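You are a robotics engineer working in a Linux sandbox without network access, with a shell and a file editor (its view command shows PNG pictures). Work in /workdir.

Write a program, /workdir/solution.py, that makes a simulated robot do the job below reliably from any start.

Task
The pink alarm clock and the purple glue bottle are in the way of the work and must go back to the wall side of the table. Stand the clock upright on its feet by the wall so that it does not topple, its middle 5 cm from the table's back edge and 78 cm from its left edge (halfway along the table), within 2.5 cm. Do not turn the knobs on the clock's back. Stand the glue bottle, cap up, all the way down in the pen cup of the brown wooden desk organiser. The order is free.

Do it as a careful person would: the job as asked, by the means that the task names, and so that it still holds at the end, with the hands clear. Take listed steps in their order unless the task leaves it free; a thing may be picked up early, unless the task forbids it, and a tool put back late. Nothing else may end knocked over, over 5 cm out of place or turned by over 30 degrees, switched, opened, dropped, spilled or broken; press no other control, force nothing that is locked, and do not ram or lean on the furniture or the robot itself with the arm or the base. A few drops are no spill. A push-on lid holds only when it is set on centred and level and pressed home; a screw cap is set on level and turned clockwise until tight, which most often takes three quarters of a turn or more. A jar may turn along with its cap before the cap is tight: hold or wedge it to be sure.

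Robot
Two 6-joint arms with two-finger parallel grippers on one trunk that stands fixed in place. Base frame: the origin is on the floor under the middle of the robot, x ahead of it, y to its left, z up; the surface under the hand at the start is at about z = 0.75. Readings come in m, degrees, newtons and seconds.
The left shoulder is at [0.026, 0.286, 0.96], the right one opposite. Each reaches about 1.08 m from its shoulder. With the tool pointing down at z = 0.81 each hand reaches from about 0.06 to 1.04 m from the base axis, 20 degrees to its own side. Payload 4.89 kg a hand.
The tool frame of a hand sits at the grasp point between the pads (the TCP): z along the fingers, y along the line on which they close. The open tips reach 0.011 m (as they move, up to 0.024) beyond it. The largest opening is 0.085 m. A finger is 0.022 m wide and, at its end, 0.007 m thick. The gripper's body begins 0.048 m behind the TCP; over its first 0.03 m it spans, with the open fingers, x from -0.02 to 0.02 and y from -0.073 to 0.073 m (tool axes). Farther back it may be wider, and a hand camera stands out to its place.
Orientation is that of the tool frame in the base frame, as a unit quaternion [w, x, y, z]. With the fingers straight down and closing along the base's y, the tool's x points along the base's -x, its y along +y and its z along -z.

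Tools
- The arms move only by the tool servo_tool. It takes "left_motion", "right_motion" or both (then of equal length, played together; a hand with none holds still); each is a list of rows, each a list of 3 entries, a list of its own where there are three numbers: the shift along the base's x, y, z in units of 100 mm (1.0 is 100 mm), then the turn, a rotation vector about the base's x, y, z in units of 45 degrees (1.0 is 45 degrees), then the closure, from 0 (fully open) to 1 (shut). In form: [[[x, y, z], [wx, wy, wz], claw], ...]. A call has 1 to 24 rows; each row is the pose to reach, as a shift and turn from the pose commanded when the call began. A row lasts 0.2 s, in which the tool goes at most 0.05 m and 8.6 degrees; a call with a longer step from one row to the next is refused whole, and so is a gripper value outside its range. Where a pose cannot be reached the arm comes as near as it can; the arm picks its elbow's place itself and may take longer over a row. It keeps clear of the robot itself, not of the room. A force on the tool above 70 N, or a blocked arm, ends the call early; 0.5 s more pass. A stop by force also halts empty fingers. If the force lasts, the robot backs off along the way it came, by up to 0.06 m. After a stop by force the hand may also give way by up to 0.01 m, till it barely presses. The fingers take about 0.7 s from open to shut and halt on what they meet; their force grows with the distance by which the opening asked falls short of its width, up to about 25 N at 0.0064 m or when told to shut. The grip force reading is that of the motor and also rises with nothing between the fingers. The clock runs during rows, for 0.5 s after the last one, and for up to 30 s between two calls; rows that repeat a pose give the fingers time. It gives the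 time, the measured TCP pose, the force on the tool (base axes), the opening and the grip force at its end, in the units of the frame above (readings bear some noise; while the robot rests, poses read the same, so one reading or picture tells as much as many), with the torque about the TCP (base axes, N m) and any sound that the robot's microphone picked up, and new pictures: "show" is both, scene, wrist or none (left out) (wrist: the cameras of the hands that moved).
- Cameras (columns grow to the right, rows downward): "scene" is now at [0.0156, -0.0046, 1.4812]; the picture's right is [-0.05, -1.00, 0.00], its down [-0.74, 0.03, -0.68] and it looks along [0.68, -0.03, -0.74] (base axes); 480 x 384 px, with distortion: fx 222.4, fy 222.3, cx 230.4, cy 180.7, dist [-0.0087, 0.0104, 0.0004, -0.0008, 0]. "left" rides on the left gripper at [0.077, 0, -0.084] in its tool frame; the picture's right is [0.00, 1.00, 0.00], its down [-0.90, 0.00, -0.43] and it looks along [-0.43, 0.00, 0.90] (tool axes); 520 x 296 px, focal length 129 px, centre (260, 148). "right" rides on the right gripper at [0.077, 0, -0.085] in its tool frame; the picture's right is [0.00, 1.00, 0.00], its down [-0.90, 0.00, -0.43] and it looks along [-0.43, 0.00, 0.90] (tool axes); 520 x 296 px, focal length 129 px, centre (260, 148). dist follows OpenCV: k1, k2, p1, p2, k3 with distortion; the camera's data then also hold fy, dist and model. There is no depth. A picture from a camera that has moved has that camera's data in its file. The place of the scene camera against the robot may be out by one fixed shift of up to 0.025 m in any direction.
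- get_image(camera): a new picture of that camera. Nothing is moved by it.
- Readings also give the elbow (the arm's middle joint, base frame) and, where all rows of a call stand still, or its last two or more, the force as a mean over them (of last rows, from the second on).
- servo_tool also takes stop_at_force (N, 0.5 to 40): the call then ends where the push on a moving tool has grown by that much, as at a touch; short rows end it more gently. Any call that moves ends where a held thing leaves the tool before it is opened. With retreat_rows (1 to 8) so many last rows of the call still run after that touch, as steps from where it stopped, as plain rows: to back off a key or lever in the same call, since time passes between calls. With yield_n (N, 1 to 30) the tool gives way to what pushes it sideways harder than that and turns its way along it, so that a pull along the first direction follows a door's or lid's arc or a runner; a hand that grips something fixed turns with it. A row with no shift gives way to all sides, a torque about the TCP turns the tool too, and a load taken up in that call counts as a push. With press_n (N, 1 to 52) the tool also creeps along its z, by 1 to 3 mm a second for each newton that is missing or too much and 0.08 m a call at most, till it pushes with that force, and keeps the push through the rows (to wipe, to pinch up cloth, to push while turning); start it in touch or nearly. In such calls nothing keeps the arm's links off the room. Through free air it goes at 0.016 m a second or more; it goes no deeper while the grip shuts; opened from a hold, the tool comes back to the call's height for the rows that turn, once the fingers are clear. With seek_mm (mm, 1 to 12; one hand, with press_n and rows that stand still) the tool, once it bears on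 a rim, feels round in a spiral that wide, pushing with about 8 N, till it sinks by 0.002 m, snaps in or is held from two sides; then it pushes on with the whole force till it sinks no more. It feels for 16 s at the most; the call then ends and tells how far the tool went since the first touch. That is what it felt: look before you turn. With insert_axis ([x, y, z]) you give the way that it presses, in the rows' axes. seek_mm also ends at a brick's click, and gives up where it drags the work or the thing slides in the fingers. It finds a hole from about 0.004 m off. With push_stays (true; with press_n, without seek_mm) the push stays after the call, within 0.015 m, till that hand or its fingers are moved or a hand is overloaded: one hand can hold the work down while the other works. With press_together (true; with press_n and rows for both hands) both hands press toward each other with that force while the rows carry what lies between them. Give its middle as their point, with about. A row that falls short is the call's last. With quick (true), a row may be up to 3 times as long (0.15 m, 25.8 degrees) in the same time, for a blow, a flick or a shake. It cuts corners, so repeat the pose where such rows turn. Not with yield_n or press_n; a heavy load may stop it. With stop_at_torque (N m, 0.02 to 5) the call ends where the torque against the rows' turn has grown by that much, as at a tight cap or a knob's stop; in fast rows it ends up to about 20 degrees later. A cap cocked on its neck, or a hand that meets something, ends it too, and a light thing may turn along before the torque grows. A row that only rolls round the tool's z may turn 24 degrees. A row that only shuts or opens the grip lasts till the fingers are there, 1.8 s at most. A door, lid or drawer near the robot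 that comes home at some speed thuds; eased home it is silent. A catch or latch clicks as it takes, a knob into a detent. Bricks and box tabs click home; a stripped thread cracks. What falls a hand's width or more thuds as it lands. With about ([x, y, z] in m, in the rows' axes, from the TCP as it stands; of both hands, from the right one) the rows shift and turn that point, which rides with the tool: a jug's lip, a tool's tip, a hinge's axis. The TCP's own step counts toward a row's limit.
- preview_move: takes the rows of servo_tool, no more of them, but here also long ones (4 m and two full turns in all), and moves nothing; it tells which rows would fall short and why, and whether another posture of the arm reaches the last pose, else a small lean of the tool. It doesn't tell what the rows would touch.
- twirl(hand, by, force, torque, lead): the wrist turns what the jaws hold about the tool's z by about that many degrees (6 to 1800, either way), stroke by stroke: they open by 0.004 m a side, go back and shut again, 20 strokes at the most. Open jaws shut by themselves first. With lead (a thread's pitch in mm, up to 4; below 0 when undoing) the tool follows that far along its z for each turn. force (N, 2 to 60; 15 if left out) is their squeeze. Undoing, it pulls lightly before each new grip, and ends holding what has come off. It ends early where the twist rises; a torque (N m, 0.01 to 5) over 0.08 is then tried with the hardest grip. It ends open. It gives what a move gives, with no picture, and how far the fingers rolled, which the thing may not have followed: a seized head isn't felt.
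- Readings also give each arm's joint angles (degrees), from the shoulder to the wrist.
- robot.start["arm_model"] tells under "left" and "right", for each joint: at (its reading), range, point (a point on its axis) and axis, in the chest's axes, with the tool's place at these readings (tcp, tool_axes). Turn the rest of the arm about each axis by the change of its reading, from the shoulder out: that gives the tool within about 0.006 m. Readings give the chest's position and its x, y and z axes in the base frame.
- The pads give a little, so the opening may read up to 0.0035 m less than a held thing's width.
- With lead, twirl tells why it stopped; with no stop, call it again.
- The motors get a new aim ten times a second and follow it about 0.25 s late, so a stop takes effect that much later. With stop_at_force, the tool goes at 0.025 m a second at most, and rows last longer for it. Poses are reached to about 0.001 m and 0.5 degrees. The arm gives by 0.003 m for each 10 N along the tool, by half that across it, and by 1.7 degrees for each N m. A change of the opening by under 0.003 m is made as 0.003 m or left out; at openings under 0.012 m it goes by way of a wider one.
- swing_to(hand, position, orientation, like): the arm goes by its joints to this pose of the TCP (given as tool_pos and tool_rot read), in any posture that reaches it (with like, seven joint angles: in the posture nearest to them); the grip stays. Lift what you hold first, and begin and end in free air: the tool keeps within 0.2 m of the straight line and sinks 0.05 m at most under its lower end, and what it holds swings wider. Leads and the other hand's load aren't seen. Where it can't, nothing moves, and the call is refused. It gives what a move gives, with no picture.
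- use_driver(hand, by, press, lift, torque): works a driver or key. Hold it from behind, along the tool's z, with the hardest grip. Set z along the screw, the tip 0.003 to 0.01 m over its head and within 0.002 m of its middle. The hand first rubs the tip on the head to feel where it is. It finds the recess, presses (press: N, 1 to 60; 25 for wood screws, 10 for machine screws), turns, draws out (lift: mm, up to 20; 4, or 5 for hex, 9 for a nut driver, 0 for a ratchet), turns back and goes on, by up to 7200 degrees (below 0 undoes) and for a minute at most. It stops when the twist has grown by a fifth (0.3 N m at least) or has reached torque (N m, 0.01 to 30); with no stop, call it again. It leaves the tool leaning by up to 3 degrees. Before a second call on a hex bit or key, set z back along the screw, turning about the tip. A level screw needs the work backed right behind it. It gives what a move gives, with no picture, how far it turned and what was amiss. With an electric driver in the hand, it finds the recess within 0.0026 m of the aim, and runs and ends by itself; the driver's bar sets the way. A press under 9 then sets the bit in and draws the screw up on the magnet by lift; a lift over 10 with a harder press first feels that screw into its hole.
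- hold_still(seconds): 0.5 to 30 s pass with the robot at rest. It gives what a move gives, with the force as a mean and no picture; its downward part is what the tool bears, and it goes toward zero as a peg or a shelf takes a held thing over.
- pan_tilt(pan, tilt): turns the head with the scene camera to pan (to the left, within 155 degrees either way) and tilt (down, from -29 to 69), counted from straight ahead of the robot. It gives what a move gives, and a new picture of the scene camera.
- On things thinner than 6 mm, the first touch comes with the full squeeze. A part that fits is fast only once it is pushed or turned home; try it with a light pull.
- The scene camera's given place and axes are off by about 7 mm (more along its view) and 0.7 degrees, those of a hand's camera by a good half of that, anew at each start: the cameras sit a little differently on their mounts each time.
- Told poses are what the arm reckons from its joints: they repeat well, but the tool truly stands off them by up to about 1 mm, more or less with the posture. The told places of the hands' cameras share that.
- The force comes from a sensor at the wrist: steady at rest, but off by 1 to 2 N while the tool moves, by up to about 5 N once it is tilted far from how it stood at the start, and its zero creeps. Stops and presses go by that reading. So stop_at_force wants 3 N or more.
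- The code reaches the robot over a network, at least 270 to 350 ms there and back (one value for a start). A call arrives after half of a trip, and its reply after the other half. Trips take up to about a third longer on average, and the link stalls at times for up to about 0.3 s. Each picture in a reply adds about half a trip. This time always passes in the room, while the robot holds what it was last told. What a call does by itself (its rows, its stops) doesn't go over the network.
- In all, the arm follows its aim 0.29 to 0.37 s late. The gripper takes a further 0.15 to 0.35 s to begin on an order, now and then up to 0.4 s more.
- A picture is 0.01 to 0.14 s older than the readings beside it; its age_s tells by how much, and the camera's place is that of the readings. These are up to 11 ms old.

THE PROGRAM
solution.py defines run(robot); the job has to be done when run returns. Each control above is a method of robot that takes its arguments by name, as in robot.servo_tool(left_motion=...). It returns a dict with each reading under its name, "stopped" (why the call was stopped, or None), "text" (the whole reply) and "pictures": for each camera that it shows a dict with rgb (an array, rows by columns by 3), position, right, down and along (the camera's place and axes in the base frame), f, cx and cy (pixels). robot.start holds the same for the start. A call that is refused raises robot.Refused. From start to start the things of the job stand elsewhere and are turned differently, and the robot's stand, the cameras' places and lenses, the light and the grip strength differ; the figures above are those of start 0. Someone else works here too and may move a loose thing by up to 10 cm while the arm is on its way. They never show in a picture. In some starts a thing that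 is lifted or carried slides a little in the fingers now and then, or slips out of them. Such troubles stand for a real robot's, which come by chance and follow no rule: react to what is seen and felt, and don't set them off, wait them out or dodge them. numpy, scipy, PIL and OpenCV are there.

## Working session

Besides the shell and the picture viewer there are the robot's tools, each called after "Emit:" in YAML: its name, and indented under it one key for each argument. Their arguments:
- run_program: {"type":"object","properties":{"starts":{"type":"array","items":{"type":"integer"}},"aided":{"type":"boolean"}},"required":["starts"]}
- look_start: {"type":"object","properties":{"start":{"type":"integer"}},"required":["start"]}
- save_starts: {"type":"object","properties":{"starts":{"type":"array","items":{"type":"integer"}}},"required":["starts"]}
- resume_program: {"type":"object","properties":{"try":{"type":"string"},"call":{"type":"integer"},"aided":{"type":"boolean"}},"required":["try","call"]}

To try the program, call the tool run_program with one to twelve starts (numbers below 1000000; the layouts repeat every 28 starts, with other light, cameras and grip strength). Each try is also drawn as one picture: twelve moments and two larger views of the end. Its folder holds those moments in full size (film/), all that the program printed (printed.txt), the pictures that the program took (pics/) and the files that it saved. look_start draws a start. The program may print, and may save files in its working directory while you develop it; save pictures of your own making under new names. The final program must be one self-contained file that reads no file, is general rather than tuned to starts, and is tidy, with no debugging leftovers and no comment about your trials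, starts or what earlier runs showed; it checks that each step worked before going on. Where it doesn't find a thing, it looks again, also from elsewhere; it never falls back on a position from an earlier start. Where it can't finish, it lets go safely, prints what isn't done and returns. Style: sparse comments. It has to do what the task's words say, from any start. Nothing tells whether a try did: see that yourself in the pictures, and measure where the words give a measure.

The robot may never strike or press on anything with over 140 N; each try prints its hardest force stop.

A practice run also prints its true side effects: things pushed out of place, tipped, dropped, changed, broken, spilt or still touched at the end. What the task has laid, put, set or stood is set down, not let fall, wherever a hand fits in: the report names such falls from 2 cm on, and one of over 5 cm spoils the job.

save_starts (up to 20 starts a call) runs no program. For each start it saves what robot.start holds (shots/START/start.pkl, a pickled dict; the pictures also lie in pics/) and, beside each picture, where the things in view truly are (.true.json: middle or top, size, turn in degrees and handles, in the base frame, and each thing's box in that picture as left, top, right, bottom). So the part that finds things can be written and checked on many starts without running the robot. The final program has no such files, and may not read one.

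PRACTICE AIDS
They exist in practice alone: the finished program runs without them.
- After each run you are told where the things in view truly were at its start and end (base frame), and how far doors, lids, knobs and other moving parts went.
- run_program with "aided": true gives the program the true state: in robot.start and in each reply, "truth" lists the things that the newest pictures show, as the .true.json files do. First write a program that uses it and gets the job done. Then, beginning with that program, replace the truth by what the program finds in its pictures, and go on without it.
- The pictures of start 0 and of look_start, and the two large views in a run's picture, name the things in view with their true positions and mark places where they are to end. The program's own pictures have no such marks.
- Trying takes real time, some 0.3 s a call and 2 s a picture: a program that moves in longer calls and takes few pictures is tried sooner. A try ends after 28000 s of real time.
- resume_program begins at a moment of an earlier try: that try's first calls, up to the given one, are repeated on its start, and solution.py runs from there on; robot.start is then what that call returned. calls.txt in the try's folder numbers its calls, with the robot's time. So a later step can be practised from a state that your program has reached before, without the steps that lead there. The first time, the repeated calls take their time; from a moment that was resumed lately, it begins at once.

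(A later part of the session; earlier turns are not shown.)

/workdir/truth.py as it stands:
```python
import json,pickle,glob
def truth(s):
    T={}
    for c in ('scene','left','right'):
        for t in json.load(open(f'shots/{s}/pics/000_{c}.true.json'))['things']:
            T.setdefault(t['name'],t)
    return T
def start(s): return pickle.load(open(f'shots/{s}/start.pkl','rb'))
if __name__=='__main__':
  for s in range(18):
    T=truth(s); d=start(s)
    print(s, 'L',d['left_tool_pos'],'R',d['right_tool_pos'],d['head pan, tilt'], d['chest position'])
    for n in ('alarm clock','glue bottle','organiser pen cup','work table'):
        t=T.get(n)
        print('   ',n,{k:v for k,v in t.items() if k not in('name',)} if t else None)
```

```bash
cd /workdir; python3 -c "
from truth import *
seen=set()
for s in range(18):
    T=truth(s); c=T['work table']['centre']
    for n,t in T.items():
        if n in seen or 'lead' in n: continue
        seen.add(n); print(s,c,t)
import cv2,numpy as np
ims=[cv2.resize(start(s)['pictures'][c]['rgb'][:,:,::-1],None,fx=1.8,fy=1.8,interpolation=cv2.INTER_CUBIC) for s,c in [(3,'right'),(4,'right'),(13,'right'),(14,'right'),(8,'left'),(17,'right')]]
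cv2.imwrite(f'/tmp/w.png',np.vstack([np.hstack(ims[:2]),np.hstack(ims[2:4]),np.hstack(ims[4:])]))
"
```

```text
0 [0.648, -0.03, 0.375] {'name': 'alarm clock', 'centre': [0.51, -0.241, 0.821], 'size': [0.083, 0.052, 0.144], 'yaw': -90.0, 'tilt': 0, 'foot_top_z': [0.749, 0.893], 'box': [278, 189, 303, 216]}
0 [0.648, -0.03, 0.375] {'name': 'work table', 'centre': [0.648, -0.03, 0.375], 'size': [1.56, 0.797, 0.75], 'yaw': -90.0, 'tilt': 0, 'foot_top_z': [0.0, 0.75], 'box': [57, 130, 427, 320]}
0 [0.648, -0.03, 0.375] {'name': 'glue bottle', 'centre': [0.293, 0.082, 0.818], 'size': [0.031, 0.031, 0.137], 'yaw': -15.0, 'tilt': 0, 'foot_top_z': [0.75, 0.887], 'box': [192, 254, 206, 276]}
0 [0.648, -0.03, 0.375] {'name': 'organiser pen cup', 'top': [1.016, -0.284, 0.754], 'size': [0.044, 0.048], 'yaw': -90.0}
0 [0.648, -0.03, 0.375] {'name': 'checker power switch', 'centre': [0.638, -0.447, 0.791], 'moves': 'turns', 'axis': [1.0, 0.0, 0.0], 'pivot': [0.638, -0.447, 0.79], 'now': -12.0, 'shut_open': [-12.0, 12.0]}
0 [0.648, -0.03, 0.375] {'name': 'checker test key', 'centre': [0.638, -0.485, 0.794], 'moves': 'slides', 'axis': [0.0, 0.0, -1.0], 'now': -0.0, 'shut_open': [0.0, 0.003]}
0 [0.648, -0.03, 0.375] {'name': 'alarm switch', 'centre': [0.532, -0.236, 0.831], 'moves': 'slides', 'axis': [0.0, -1.0, 0.0], 'now': 0.0, 'shut_open': [0.0, 0.009]}
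0 [0.648, -0.03, 0.375] {'name': 'clock time knob', 'centre': [0.533, -0.257, 0.813], 'moves': 'turns', 'axis': [1.0, 0.0, 0.0], 'pivot': [0.53, -0.257, 0.813], 'now': -0.0, 'shut_open': [0.0, 360.0]}
1 [0.649, 0.12, 0.375] {'name': 'pass tray', 'centre': [0.553, -0.197, 0.763], 'size': [0.166, 0.085, 0.026], 'yaw': -90.0, 'tilt': 0, 'foot_top_z': [0.75, 0.776], 'box': [273, 195, 316, 218]}
1 [0.649, 0.12, 0.375] {'name': 'glue bottle cap', 'centre': [0.354, 0.021, 0.88], 'size': [0.017, 0.017, 0.031], 'yaw': 148.0, 'tilt': 0, 'foot_top_z': [0.864, 0.895], 'box': [234, 226, 239, 234]}
1 [0.649, 0.12, 0.375] {'name': 'clip checker', 'centre': [0.665, -0.335, 0.778], 'size': [0.13, 0.1, 0.057], 'yaw': -90.0, 'tilt': 0, 'foot_top_z': [0.75, 0.807], 'box': [306, 176, 342, 199]}
1 [0.649, 0.12, 0.375] {'name': 'rework tray', 'centre': [0.553, -0.377, 0.763], 'size': [0.166, 0.085, 0.026], 'yaw': -90.0, 'tilt': 0, 'foot_top_z': [0.75, 0.776], 'box': [315, 199, 363, 222]}
2 [0.599, 0.12, 0.375] {'name': 'smoky storage box', 'centre': [0.835, -0.415, 0.825], 'size': [0.27, 0.18, 0.15], 'yaw': -90.0, 'tilt': 0, 'foot_top_z': [0.75, 0.9], 'box': [316, 71, 401, 129]}
2 [0.599, 0.12, 0.375] {'name': 'insulating tape roll', 'centre': [0.805, -0.407, 0.763], 'size': [0.058, 0.058, 0.018], 'yaw': -90.0, 'tilt': 0, 'foot_top_z': [0.754, 0.772], 'box': [336, 111, 352, 124]}
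3 [0.599, 0.07, 0.375] {'name': 'clock alarm knob', 'centre': [0.483, -0.125, 0.813], 'moves': 'turns', 'axis': [1.0, 0.0, 0.0], 'pivot': [0.48, -0.125, 0.813], 'now': -0.0, 'shut_open': [0.0, 360.0]}
4 [0.599, 0.12, 0.375] {'name': 'retainer clip', 'centre': [0.628, 0.193, 0.776], 'size': [0.008, 0.004, 0.009], 'yaw': 36.0, 'tilt': 91, 'foot_top_z': [0.772, 0.78]}
```

View /tmp/w.png

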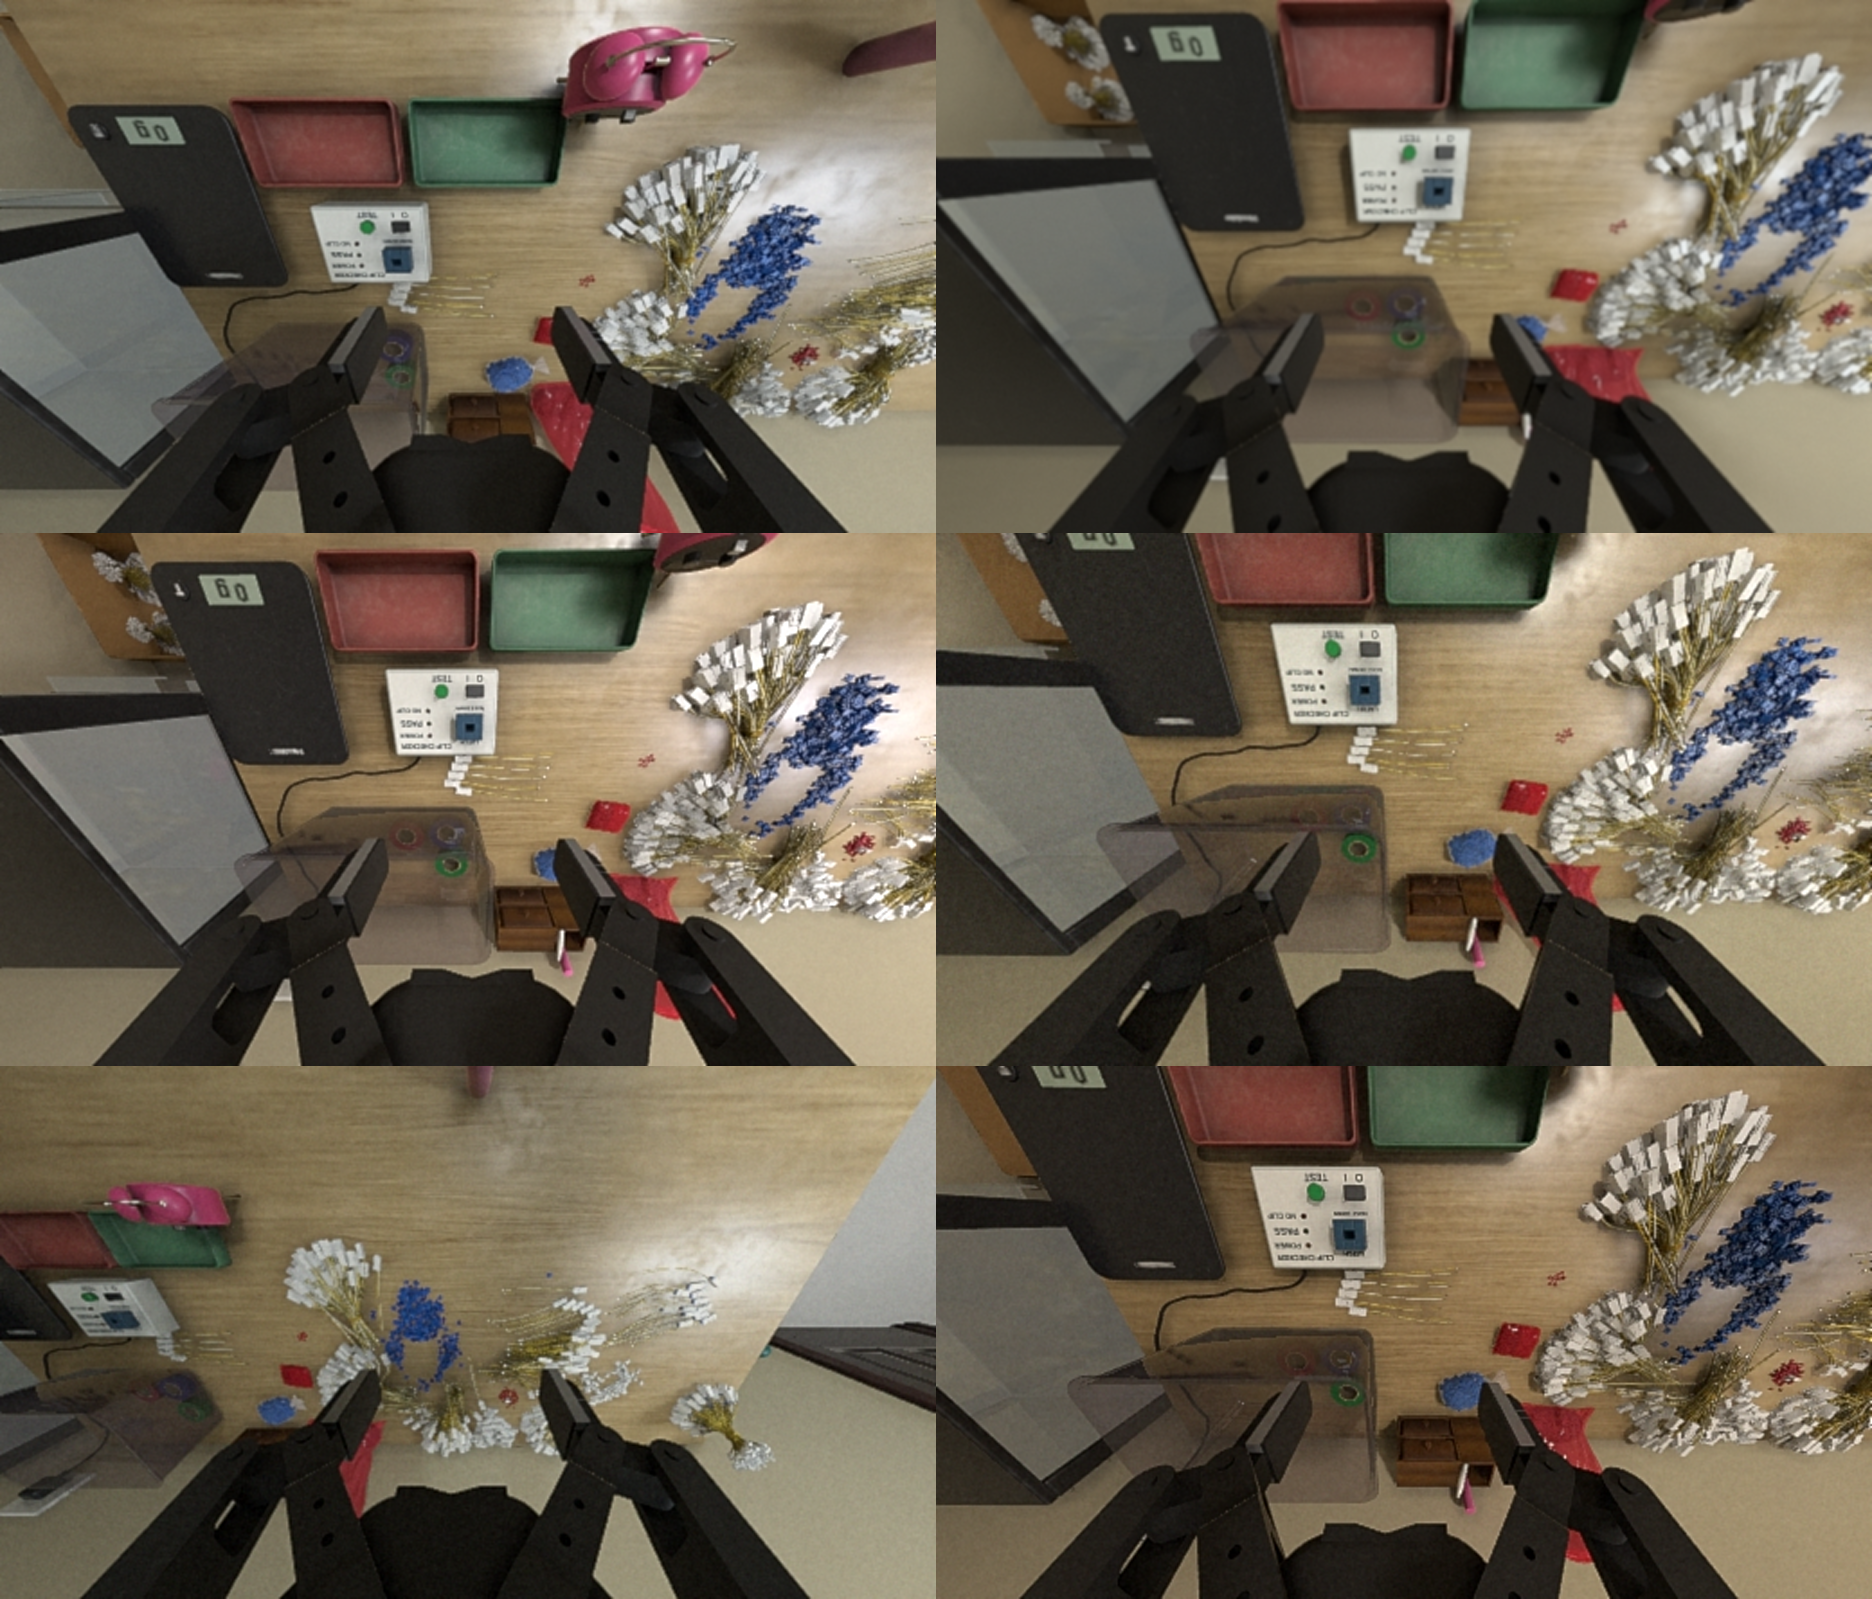

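View /workdir/runs/003_start4/pics/000_scene.png

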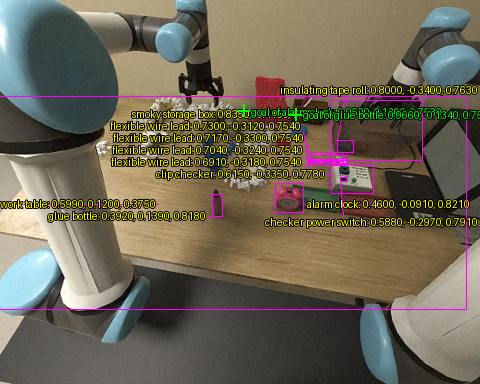

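```bash
cd /workdir; python3 -c "
from truth import *
for s in range(18):
    d=start(s)
    for c,p in d['pictures'].items():
        if c=='scene': print(s,c,p['position'],p['f'],p['cx'],p['cy'],p['dist'],p['model'],p['rgb'].shape)
        else:
            from scipy.spatial.transform import Rotation as R
            import numpy as np
            q=d[c+'_tool_rot']; M=R.from_quat([*q[1:],q[0]]).as_matrix()
            print('     ',c,np.round(M.T@(p['position']-d[c+'_tool_pos']),4),np.round(M.T@p['along'],3),p['f'],p['cx'],p['cy'],p.get('dist'),p['rgb'].shape)
"; ls -R runs pics
```

```text
0 scene [ 0.0156 -0.0046  1.4812] 222.4 230.4 180.7 [-0.0087  0.0104  0.0004 -0.0008  0.    ] radial (384, 480, 3)
      right [ 0.0768 -0.0003 -0.0861] [-0.43   0.001  0.903] 128.6 260.0 148.0 None (296, 520, 3)
      left [ 0.0764  0.0005 -0.0843] [-0.43   0.001  0.903] 128.6 260.0 148.0 None (296, 520, 3)
1 scene [0.0157 0.0106 1.4819] 221.2 230.4 180.7 [-0.0087  0.0104  0.0004 -0.0008  0.    ] radial (384, 480, 3)
      right [ 0.077   0.0002 -0.0863] [-0.431  0.001  0.902] 128.6 260.0 148.0 None (296, 520, 3)
      left [ 0.0773 -0.0005 -0.0842] [-0.43   0.001  0.903] 128.6 260.0 148.0 None (296, 520, 3)
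2 scene [-0.0022  0.0101  1.4618] 218.5 230.4 180.7 [-0.0087  0.0104  0.0004 -0.0008  0.    ] radial (384, 480, 3)
      right [ 0.0772  0.0002 -0.086 ] [-0.432  0.     0.902] 128.6 260.0 148.0 None (296, 520, 3)
      left [ 0.077  -0.0004 -0.0848] [-0.431 -0.     0.902] 128.6 260.0 148.0 None (296, 520, 3)
3 scene [8.0000e-04 7.9000e-03 1.4645e+00] 229.9 230.4 180.7 [-0.0087  0.0104  0.0004 -0.0008  0.    ] radial (384, 480, 3)
      right [ 0.0773  0.0001 -0.0859] [-0.431  0.     0.903] 128.6 260.0 148.0 None (296, 520, 3)
      left [ 0.0768 -0.0005 -0.0845] [-0.43   0.     0.903] 128.6 260.0 148.0 None (296, 520, 3)
4 scene [0.0055 0.0156 1.4702] 227.8 230.4 180.7 [-0.0087  0.0104  0.0004 -0.0008  0.    ] radial (384, 480, 3)
      right [ 0.0768  0.0003 -0.0859] [-0.431 -0.     0.902] 128.6 260.0 148.0 None (296, 520, 3)
      left [ 0.0772  0.001  -0.0848] [-0.431 -0.001  0.902] 128.6 260.0 148.0 None (296, 520, 3)
5 scene [0.0114 0.0108 1.4763] 208.8 230.4 180.7 [-0.0087  0.0104  0.0004 -0.0008  0.    ] radial (384, 480, 3)
      right [ 0.0768  0.0005 -0.0861] [-0.431  0.001  0.902] 128.6 260.0 148.0 None (296, 520, 3)
      left [ 0.0773  0.0001 -0.0846] [-0.431  0.     0.903] 128.6 260.0 148.0 None (296, 520, 3)
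6 scene [1.4000e-03 9.8000e-03 1.4652e+00] 213.7 230.4 180.7 [-0.0087  0.0104  0.0004 -0.0008  0.    ] radial (384, 480, 3)
      right [ 0.077   0.0004 -0.0855] [-0.431  0.     0.902] 128.6 260.0 148.0 None (296, 520, 3)
      left [ 0.0772  0.0002 -0.0846] [-0.43   0.     0.903] 128.6 260.0 148.0 None (296, 520, 3)
7 scene [ 0.0065 -0.0357  1.4779] 202.8 230.4 180.7 [-0.0087  0.0104  0.0004 -0.0008  0.    ] radial (384, 480, 3)
      right [ 0.0766  0.0004 -0.0857] [-0.432 -0.     0.902] 128.6 260.0 148.0 None (296, 520, 3)
      left [ 0.0772  0.0002 -0.0846] [-0.432 -0.001  0.902] 128.6 260.0 148.0 None (296, 520, 3)
8 scene [ 0.0022 -0.0111  1.4661] 227.3 230.4 180.7 [-0.0087  0.0104  0.0004 -0.0008  0.    ] radial (384, 480, 3)
      right [ 0.0772 -0.0007 -0.0855] [-0.431 -0.001  0.903] 128.6 260.0 148.0 None (296, 520, 3)
      left [ 0.0766  0.0001 -0.0845] [-0.43  -0.002  0.903] 128.6 260.0 148.0 None (296, 520, 3)
9 scene [0.0116 0.0108 1.4765] 215.6 230.4 180.7 [-0.0087  0.0104  0.0004 -0.0008  0.    ] radial (384, 480, 3)
      right [ 0.0769  0.0004 -0.0859] [-0.431 -0.002  0.902] 128.6 260.0 148.0 None (296, 520, 3)
      left [ 0.0775 -0.0005 -0.0843] [-0.432 -0.002  0.902] 128.6 260.0 148.0 None (296, 520, 3)
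10 scene [0.0026 0.0107 1.4665] 196.6 230.4 180.7 [-0.0087  0.0104  0.0004 -0.0008  0.    ] radial (384, 480, 3)
      right [ 0.0768  0.     -0.0861] [-0.43   0.     0.903] 128.6 260.0 148.0 None (296, 520, 3)
      left [ 0.0764  0.0002 -0.0843] [-0.431  0.002  0.902] 128.6 260.0 148.0 None (296, 520, 3)
11 scene [0.0125 0.0157 1.4786] 219.1 230.4 180.7 [-0.0087  0.0104  0.0004 -0.0008  0.    ] radial (384, 480, 3)
      right [ 0.0768  0.0001 -0.0858] [-0.43  -0.001  0.903] 128.6 260.0 148.0 None (296, 520, 3)
      left [ 0.0773  0.0002 -0.0843] [-0.429 -0.001  0.903] 128.6 260.0 148.0 None (296, 520, 3)
12 scene [0.0049 0.0116 1.469 ] 218.4 230.4 180.7 [-0.0087  0.0104  0.0004 -0.0008  0.    ] radial (384, 480, 3)
      right [ 0.077   0.     -0.0857] [-0.431  0.001  0.902] 128.6 260.0 148.0 None (296, 520, 3)
      left [ 0.0764 -0.0001 -0.0847] [-0.431  0.001  0.902] 128.6 260.0 148.0 None (296, 520, 3)
13 scene [-0.0148 -0.0364  1.4581] 202.1 230.4 180.7 [-0.0087  0.0104  0.0004 -0.0008  0.    ] radial (384, 480, 3)
      right [ 0.0771 -0.0001 -0.0864] [-0.431 -0.001  0.902] 128.6 260.0 148.0 None (296, 520, 3)
      left [ 0.0763 -0.0001 -0.0845] [-0.432 -0.     0.902] 128.6 260.0 148.0 None (296, 520, 3)
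14 scene [0.0069 0.0134 1.4714] 227.1 230.4 180.7 [-0.0087  0.0104  0.0004 -0.0008  0.    ] radial (384, 480, 3)
      right [ 0.077   0.0003 -0.0864] [-0.429  0.001  0.903] 128.6 260.0 148.0 None (296, 520, 3)
      left [ 0.0775 -0.0004 -0.0842] [-0.43   0.     0.903] 128.6 260.0 148.0 None (296, 520, 3)
15 scene [0.0095 0.013  1.4744] 209.2 230.4 180.7 [-0.0087  0.0104  0.0004 -0.0008  0.    ] radial (384, 480, 3)
      right [ 0.0769 -0.0001 -0.0855] [-0.431  0.     0.903] 128.6 260.0 148.0 None (296, 520, 3)
      left [ 0.0768 -0.0005 -0.0846] [-0.431 -0.001  0.902] 128.6 260.0 148.0 None (296, 520, 3)
16 scene [-0.0029  0.0043  1.4608] 199.2 230.4 180.7 [-0.0087  0.0104  0.0004 -0.0008  0.    ] radial (384, 480, 3)
      right [ 0.0765  0.0003 -0.0863] [-0.431  0.     0.902] 128.6 260.0 148.0 None (296, 520, 3)
      left [ 0.0771  0.0007 -0.0847] [-0.43   0.001  0.903] 128.6 260.0 148.0 None (296, 520, 3)
17 scene [ 0.0127 -0.0291  1.4829] 246.7 230.4 180.7 [-0.0087  0.0104  0.0004 -0.0008  0.    ] radial (384, 480, 3)
      right [ 0.0768 -0.0001 -0.0858] [-0.432  0.001  0.902] 128.6 260.0 148.0 None (296, 520, 3)
      left [ 0.0764 -0.0004 -0.0845] [-0.43   0.001  0.903] 128.6 260.0 148.0 None (296, 520, 3)
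pics:

runs:
003_start4

runs/003_start4:
pics

runs/003_start4/pics:
000_left.json
000_left.png
000_right.json
000_right.png
000_scene.json
000_scene.png
```

```bash
cd /workdir; mkdir -p dev; cat > dev/base.py <<'E'
import numpy as np, cv2, pickle
from scipy.spatial.transform import Rotation as Rot

DOWN = np.diag([-1.0, 1.0, -1.0])

def lean(pitch, yaw=0.0, roll=0.0):
    return (Rot.from_euler('z', yaw, degrees=True) * Rot.from_euler('y', -pitch, degrees=True)).as_matrix() @ DOWN @ Rot.from_euler('z', roll, degrees=True).as_matrix()

class Bot:
    def __init__(s, robot):
        s.r = robot; s.last = robot.start; s.claw = {'left': 0.0, 'right': 0.0}; s.log = []
    def pose(s, h):
        q = s.last[h + '_tool_rot']
        return np.array(s.last[h + '_tool_pos'], float), Rot.from_quat([*q[1:], q[0]]).as_matrix()
    def rows(s, h, p, R, step=0.04, turn=7.0):
        p0, R0 = s.pose(h)
        d = np.array(p) - p0; w = Rot.from_matrix(R @ R0.T).as_rotvec(degrees=True)
        n = int(max(1, np.ceil(np.linalg.norm(d) / step), np.ceil(np.linalg.norm(w) / turn)))
        return [[(d * k / n * 10).tolist(), (w * k / n / 45).tolist(), s.claw[h]] for k in range(1, n + 1)]
    def move(s, h, p, R=None, step=0.04, **kw):
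        if R is None: R = s.pose(h)[1]
        while True:
            rows = s.rows(h, p, R, step)
            s.last = s.r.servo_tool(**{h + '_motion': rows[:24]}, **kw)
            if len(rows) <= 24 or s.last['stopped']: break
        e = s.pose(h)[0] - p
        print('move', h, np.round(p, 3), 'err', np.round(e, 4), 'rot', np.round(Rot.from_matrix(s.pose(h)[1] @ R.T).magnitude() * 57.3, 1), s.last['stopped'], s.last[h + '_joint angles'], s.last[h + '_ft_force'])
    def grip(s, h, c):
        s.claw[h] = c
        s.last = s.r.servo_tool(**{h + '_motion': [[[0, 0, 0], [0, 0, 0], c]] * 3})
        print('grip', h, c, s.last[h + '_opening'], s.last[h + '_gripper_force'], s.last[h + '_ft_force'])
    def pic(s, c):
        r = s.r.get_image(camera=c)
        s.log.append((c, r['pictures'][c], {k: v for k, v in r.items() if k != 'pictures'}))
        pickle.dump(s.log, open('log.pkl', 'wb'))
        return r['pictures'][c]
E
cat dev/base.py > solution.py; cat >> solution.py <<'E'

def run(robot):
    b = Bot(robot)
    r = robot.get_image(camera='scene'); print(r.keys()); print(r['text'])
    b.move('left', [0.55, 0.45, 1.05], lean(0))
    h = 'right'
    b.move(h, [0.50, -0.091, 1.0], lean(0)); b.pic(h)
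    b.move(h, [0.53, -0.091, 0.95], lean(0)); b.pic(h)
    b.move(h, [0.57, -0.091, 0.95], lean(-25)); b.pic(h)
    b.move(h, [0.42, -0.091, 0.97], lean(0)); b.pic(h)
    b.move(h, [0.42, -0.091, 0.92], lean(30)); b.pic(h)
    b.move(h, [0.405, -0.091, 0.87], lean(45)); b.pic(h)
    b.move(h, [0.42, -0.091, 1.0], lean(0))
    b.move(h, [0.46, -0.15, 1.0], lean(0, 90))
    b.move(h, [0.46, -0.12, 0.93], lean(30, 90)); b.pic(h)
    b.move(h, [0.46, -0.15, 1.0], lean(0, 90))
    b.move(h, [0.7, -0.134, 1.0], lean(20))
    b.move(h, [0.90, -0.134, 0.95], lean(25)); b.pic(h)
    b.move(h, [0.94, -0.134, 0.93], lean(30)); b.pic(h)
    b.move(h, [0.90, -0.134, 0.87], lean(40)); b.pic(h)
    b.move(h, [0.94, -0.134, 0.95], lean(15)); b.pic(h)
    b.move(h, [0.7, -0.3, 1.05], lean(20))
    h = 'left'
    b.move(h, [0.7, 0.12, 1.0], lean(20))
    b.move(h, [0.9, 0.12, 0.95], lean(20)); b.pic(h)
    b.move(h, [0.94, 0.12, 0.92], lean(20)); b.pic(h)
    b.move(h, [0.90, 0.12, 0.90], lean(40)); b.pic(h)
    b.move(h, [0.7, 0.2, 1.0], lean(20))
    b.move(h, [0.36, 0.139, 1.0], lean(20)); b.pic(h)
    b.move(h, [0.36, 0.139, 0.90], lean(30)); b.pic(h)
    b.move(h, [0.36, 0.139, 0.86], lean(40)); b.pic(h)
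    b.pic('scene')
E
```

```text
(no output)
```

Emit:
run_program:
  starts: [4]
  aided: true

```text
start 4: the program ran to its end; ended at 62 s after 44 calls; force stops 0; side effects: none; picture: runs/004_start4/film.png
truly, at the start (base frame, m): alarm clock middle [0.46, -0.091, 0.821], turned -90.0 degrees; work table middle [0.599, 0.12, 0.375], turned -90.0 degrees; glue bottle middle [0.392, 0.139, 0.818], turned -168.0 degrees; organiser pen cup top [0.966, -0.134, 0.754], turned -90.0 degrees; checker test key middle [0.588, -0.335, 0.794], slid to -0.0 (shut 0.0, open 0.003); checker power switch middle [0.588, -0.297, 0.791], turned to -12.0 degrees (shut -12.0, open 12.0); clip checker middle [0.615, -0.335, 0.778], turned -90.0 degrees; retainer clip middle [0.628, 0.193, 0.776], turned 36.0 degrees; flexible wire lead middle [0.678, -0.312, 0.754], turned -178.0 degrees; flexible wire lead middle [0.691, -0.318, 0.754], turned 179.0 degrees; flexible wire lead middle [0.704, -0.324, 0.754], turned 177.0 degrees; flexible wire lead middle [0.717, -0.33, 0.754], turned 175.0 degrees; retainer clip middle [0.594, 0.203, 0.767], turned -91.0 degrees; flexible wire lead middle [0.73, -0.312, 0.754], turned 173.0 degrees; smoky storage box middle [0.835, -0.415, 0.825], turned -90.0 degrees; insulating tape roll middle [0.8, -0.34, 0.763], turned -90.0 degrees
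truly, at the end (base frame, m): alarm clock middle [0.46, -0.091, 0.821], turned -90.0 degrees; work table middle [0.599, 0.12, 0.375], turned -90.0 degrees; glue bottle middle [0.392, 0.139, 0.818], turned -168.0 degrees; organiser pen cup top [0.966, -0.134, 0.754], turned -90.0 degrees; glue bottle cap middle [0.392, 0.139, 0.88], turned -168.0 degrees; flexible wire lead middle [0.541, 0.136, 0.754], turned 80.0 degrees; banded lead hank middle [0.611, 0.042, 0.769], turned -90.0 degrees; flexible wire lead middle [0.575, 0.01, 0.783], turned 122.0 degrees; retainer clip middle [0.602, 0.173, 0.756], turned 159.0 degrees; retainer clip middle [0.602, 0.166, 0.752], turned -60.0 degrees; retainer clip middle [0.611, 0.173, 0.761], turned -169.0 degrees; retainer clip middle [0.614, 0.163, 0.756], turned -124.0 degrees; checker test key middle [0.588, -0.335, 0.794], slid to -0.0 (shut 0.0, open 0.003); checker power switch middle [0.588, -0.297, 0.791], turned to -12.0 degrees (shut -12.0, open 12.0); retainer clip middle [0.626, 0.177, 0.771], turned 53.0 degrees; retainer clip middle [0.624, 0.153, 0.752], turned -170.0 degrees
truly, parts that move: checker test key slides from 0 (shut) to 3 (open) mm: -0 at the start, -0 to -0 on the way, -0 at the end; checker power switch turns from -12 (shut) to 12 (open) degrees: -12 at the start, -12 to -12 on the way, -12 at the end; clock alarm knob turns from 0 (shut) to 360 (open) degrees: -0 at the start, -0 to -0 on the way, -0 at the end; clock time knob turns from 0 (shut) to 360 (open) degrees: -0 at the start, -0 to -0 on the way, -0 at the end; organiser upper drawer slides from 0 (shut) to 42 (open) mm: 0 at the start, 0 to 0 on the way, 0 at the end; organiser lower drawer slides from 0 (shut) to 42 (open) mm: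 0 at the start, 0 to 0 on the way, 0 at the end
0006 -0.0001  0.0002] rot 0.3 None [41.1, 21.1, 0.0, 141.8, 199.6, 117.9, 31.9] [-0.1, 0.0, 1.2]
move right [ 0.42  -0.091  1.   ] err [-0.0008 -0.0003 -0.0003] rot 0.4 None [26.5, 0.3, 0.0, 111.2, 111.7, 90.1, 26.7] [-0.1, -0.1, -0.6]
move right [ 0.46 -0.15  1.  ] err [-0.0001  0.0007 -0.0002] rot 0.2 None [18.1, -0.1, 0.0, 111.5, 111.4, 90.2, -72.1] [-0.4, 0.5, 0.5]
move right [ 0.46 -0.12  0.93] err [ 0.0003 -0.0005  0.0004] rot 0.3 None [6.3, 2.2, 0.0, 127.5, 133.2, 60.3, -82.6] [0.0, 0.3, 0.7]
move right [ 0.46 -0.15  1.  ] err [ 0.0006  0.0002 -0.0001] rot 0.2 None [17.8, -0.3, 0.0, 111.8, 111.8, 89.8, -72.3] [-0.2, 0.1, -0.5]
move right [ 0.7   -0.134  1.   ] err [-0.0006 -0.0002  0.0003] rot 0.3 None [14.7, 22.0, 0.0, 92.0, 133.2, 94.8, 13.7] [-0.3, -0.2, 0.2]
move right [ 0.9   -0.134  0.95 ] err [-0.0004  0.0003 -0.0007] rot 0.4 None [11.5, 47.9, 0.0, 59.4, 131.5, 94.8, 10.4] [-0.4, 0.3, 0.3]
move right [ 0.94  -0.134  0.93 ] err [0.0006 0.0002 0.0004] rot 0.5 None [11.1, 53.3, 0.0, 55.3, 138.6, 95.6, 9.6] [0.2, 0.0, 0.6]
move right [ 0.9   -0.134  0.87 ] err [ 0.0007 -0.0008  0.0002] rot 0.3 None [12.2, 52.0, 0.0, 73.8, 165.0, 97.8, 9.6] [-0.1, -0.1, 0.9]
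move right [ 0.94  -0.134  0.95 ] err [-0.0007  0.0001  0.0001] rot 0.2 None [10.4, 59.7, 0.0, 32.7, 107.2, 92.8, 10.2] [0.3, 0.1, -0.1]
move right [ 0.7  -0.3   1.05] err [-0.0002  0.0001 -0.0004] rot 0.6 None [-1.4, 12.3, 0.0, 97.6, 130.2, 89.6, -1.7] [0.4, -0.2, -0.1]
move left [0.7  0.12 1.  ] err [-0.0003 -0.0002  0.0001] rot 0.3 None [16.1, 22.8, 0.0, 90.8, 132.9, 95.5, 15.5] [0.1, 0.4, 0.4]
move left [0.9  0.12 0.95] err [ 0.      0.0002 -0.0007] rot 0.2 None [12.1, 50.4, 0.0, 52.6, 122.4, 94.0, 11.3] [-0.4, 0.0, 0.2]
move left [0.94 0.12 0.92] err [ 0.0002 -0.0003  0.0009] rot 0.2 None [11.5, 58.2, 0.0, 42.0, 119.9, 93.8, 10.8] [0.0, 0.0, -0.2]
move left [0.9  0.12 0.9 ] err [ 0.0004  0.0005 -0.0001] rot 0.2 None [13.4, 50.3, 0.0, 72.0, 161.5, 98.7, 10.4] [0.3, -0.4, 0.2]
move left [0.7 0.2 1. ] err [-0.0007  0.0002 -0.0004] rot 0.5 None [8.6, 18.5, 0.0, 97.4, 136.1, 92.9, 8.1] [0.8, -0.5, 0.0]
move left [0.36  0.139 1.   ] err [0.0008 0.0005 0.0004] rot 0.4 None [29.9, -16.2, 0.0, 131.8, 132.6, 99.7, 28.5] [-0.1, 0.8, 0.2]
move left [0.36  0.139 0.9  ] err [-0.0004 -0.0011 -0.0005] rot 0.2 None [34.0, -1.7, 0.0, 146.1, 169.8, 106.2, 30.2] [0.6, 0.1, 0.5]
move left [0.36  0.139 0.86 ] err [0.0003 0.0004 0.0003] rot 0.3 None [37.7, 14.7, 0.0, 151.2, 199.5, 113.2, 30.5] [0.7, -0.1, 0.7]
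```

```bash
cd /workdir; ls -R runs/004_start4 | head -90; head -40 runs/004_start4/printed.txt; cat > dev/mont.py <<'E'
import sys,cv2,numpy as np
def mont(ims,out,cols=2,s=1.8):
    ims=[cv2.resize(i,None,fx=s,fy=s,interpolation=cv2.INTER_CUBIC) for i in ims]
    H=max(i.shape[0] for i in ims); W=max(i.shape[1] for i in ims)
    ims=[cv2.copyMakeBorder(i,0,H-i.shape[0],0,W-i.shape[1],cv2.BORDER_CONSTANT) for i in ims]
    while len(ims)%cols: ims.append(np.zeros_like(ims[0]))
    cv2.imwrite(out,np.vstack([np.hstack(ims[k:k+cols]) for k in range(0,len(ims),cols)]))
if __name__=='__main__':
    mont([cv2.imread(f) for f in sys.argv[4:]],sys.argv[1],int(sys.argv[2]),float(sys.argv[3]))
E
python3 - <<'E'
import pickle,sys
sys.path.insert(0,'dev')
from mont import *
import glob
L=pickle.load(open(glob.glob('runs/004_start4/**/log.pkl',recursive=True)[0],'rb'))
mont([l[1]['rgb'][:,:,::-1] for l in L[:7]][1:],'/tmp/a.png')
mont([l[1]['rgb'][:,:,::-1] for l in L[7:11]],'/tmp/b.png')
mont([l[1]['rgb'][:,:,::-1] for l in L[11:17]],'/tmp/c.png')
E
```

```text
runs/004_start4:
calls.txt
film
film.png
log.pkl
pics
printed.txt
solution.py

runs/004_start4/film:
00_0s.png
01_0s.png
02_5s.png
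03_17s.png
04_23s.png
05_31s.png
06_37s.png
07_43s.png
08_48s.png
09_60s.png
10_62s.png
11_62s.png

runs/004_start4/pics:
000_left.json
000_left.png
000_right.json
000_right.png
000_scene.json
000_scene.png
001_scene.json
001_scene.png
005_right.json
005_right.png
007_right.json
007_right.png
009_right.json
009_right.png
012_right.json
012_right.png
014_right.json
014_right.png
016_right.json
016_right.png
022_right.json
022_right.png
027_right.json
027_right.png
029_right.json
029_right.png
032_right.json
032_right.png
034_right.json
034_right.png
040_left.json
040_left.png
042_left.json
042_left.png
044_left.json
044_left.png
048_left.json
048_left.png
050_left.json
050_left.png
053_left.json
053_left.png
054_scene.json
054_scene.png
dict_keys(['stopped', 'text', 'taken', 'truth', 'pictures'])
taken
move left [0.55 0.45 1.05] err [0.0001 0.0004 0.    ] rot 0.2 None [-19.4, -1.2, 0.0, 104.9, 103.8, 89.9, -19.5] [-0.6, 0.7, 0.5]
move right [ 0.5   -0.091  1.   ] err [-0.0001  0.     -0.0003] rot 0.2 None [22.8, 8.9, 0.0, 101.7, 110.7, 90.2, 22.8] [0.0, -0.4, -0.1]
move right [ 0.53  -0.091  0.95 ] err [-0.0001  0.      0.0005] rot 0.1 None [21.5, 14.9, 0.0, 102.2, 116.9, 90.0, 21.5] [-0.1, 0.0, 0.7]
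move right [ 0.57  -0.091  0.95 ] err [ 0.0001 -0.0004 -0.0004] rot 0.2 None [17.1, 30.4, 0.0, 76.9, 83.5, 82.9, 15.5] [-0.9, -0.4, -0.5]
move right [ 0.42  -0.091  0.97 ] err [0.0005 0.0002 0.0003] rot 0.0 None [26.5, 2.4, 0.0, 113.7, 116.1, 90.0, 26.5] [0.5, 0.1, 0.3]
move right [ 0.42  -0.091  0.92 ] err [-0.0006  0.0001 -0.0001] rot 0.2 None [34.7, 4.9, 0.0, 134.1, 164.3, 106.3, 31.1] [0.0, -0.2, 0.6]
move right [ 0.405 -0.091  0.87 ] err [ 0.0006 -0.0001  0.0002] rot 0.3 None [41.1, 21.1, 0.0, 141.8, 199.6, 117.9, 31.9] [-0.1, 0.0, 1.2]
move right [ 0.42  -0.091  1.   ] err [-0.0008 -0.0003 -0.0003] rot 0.4 None [26.5, 0.3, 0.0, 111.2, 111.7, 90.1, 26.7] [-0.1, -0.1, -0.6]
move right [ 0.46 -0.15  1.  ] err [-0.0001  0.0007 -0.0002] rot 0.2 None [18.1, -0.1, 0.0, 111.5, 111.4, 90.2, -72.1] [-0.4, 0.5, 0.5]
move right [ 0.46 -0.12  0.93] err [ 0.0003 -0.0005  0.0004] rot 0.3 None [6.3, 2.2, 0.0, 127.5, 133.2, 60.3, -82.6] [0.0, 0.3, 0.7]
move right [ 0.46 -0.15  1.  ] err [ 0.0006  0.0002 -0.0001] rot 0.2 None [17.8, -0.3, 0.0, 111.8, 111.8, 89.8, -72.3] [-0.2, 0.1, -0.5]
move right [ 0.7   -0.134  1.   ] err [-0.0006 -0.0002  0.0003] rot 0.3 None [14.7, 22.0, 0.0, 92.0, 133.2, 94.8, 13.7] [-0.3, -0.2, 0.2]
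move right [ 0.9   -0.134  0.95 ] err [-0.0004  0.0003 -0.0007] rot 0.4 None [11.5, 47.9, 0.0, 59.4, 131.5, 94.8, 10.4] [-0.4, 0.3, 0.3]
move right [ 0.94  -0.134  0.93 ] err [0.0006 0.0002 0.0004] rot 0.5 None [11.1, 53.3, 0.0, 55.3, 138.6, 95.6, 9.6] [0.2, 0.0, 0.6]
move right [ 0.9   -0.134  0.87 ] err [ 0.0007 -0.0008  0.0002] rot 0.3 None [12.2, 52.0, 0.0, 73.8, 165.0, 97.8, 9.6] [-0.1, -0.1, 0.9]
move right [ 0.94  -0.134  0.95 ] err [-0.0007  0.0001  0.0001] rot 0.2 None [10.4, 59.7, 0.0, 32.7, 107.2, 92.8, 10.2] [0.3, 0.1, -0.1]
move right [ 0.7  -0.3   1.05] err [-0.0002  0.0001 -0.0004] rot 0.6 None [-1.4, 12.3, 0.0, 97.6, 130.2, 89.6, -1.7] [0.4, -0.2, -0.1]
move left [0.7  0.12 1.  ] err [-0.0003 -0.0002  0.0001] rot 0.3 None [16.1, 22.8, 0.0, 90.8, 132.9, 95.5, 15.5] [0.1, 0.4, 0.4]
move left [0.9  0.12 0.95] err [ 0.      0.0002 -0.0007] rot 0.2 None [12.1, 50.4, 0.0, 52.6, 122.4, 94.0, 11.3] [-0.4, 0.0, 0.2]
move left [0.94 0.12 0.92] err [ 0.0002 -0.0003  0.0009] rot 0.2 None [11.5, 58.2, 0.0, 42.0, 119.9, 93.8, 10.8] [0.0, 0.0, -0.2]
move left [0.9  0.12 0.9 ] err [ 0.0004  0.0005 -0.0001] rot 0.2 None [13.4, 50.3, 0.0, 72.0, 161.5, 98.7, 10.4] [0.3, -0.4, 0.2]
move left [0.7 0.2 1. ] err [-0.0007  0.0002 -0.0004] rot 0.5 None [8.6, 18.5, 0.0, 97.4, 136.1, 92.9, 8.1] [0.8, -0.5, 0.0]
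move left [0.36  0.139 1.   ] err [0.0008 0.0005 0.0004] rot 0.4 None [29.9, -16.2, 0.0, 131.8, 132.6, 99.7, 28.5] [-0.1, 0.8, 0.2]
move left [0.36  0.139 0.9  ] err [-0.0004 -0.0011 -0.0005] rot 0.2 None [34.0, -1.7, 0.0, 146.1, 169.8, 106.2, 30.2] [0.6, 0.1, 0.5]
move left [0.36  0.139 0.86 ] err [0.0003 0.0004 0.0003] rot 0.3 None [37.7, 14.7, 0.0, 151.2, 199.5, 113.2, 30.5] [0.7, -0.1, 0.7]
```

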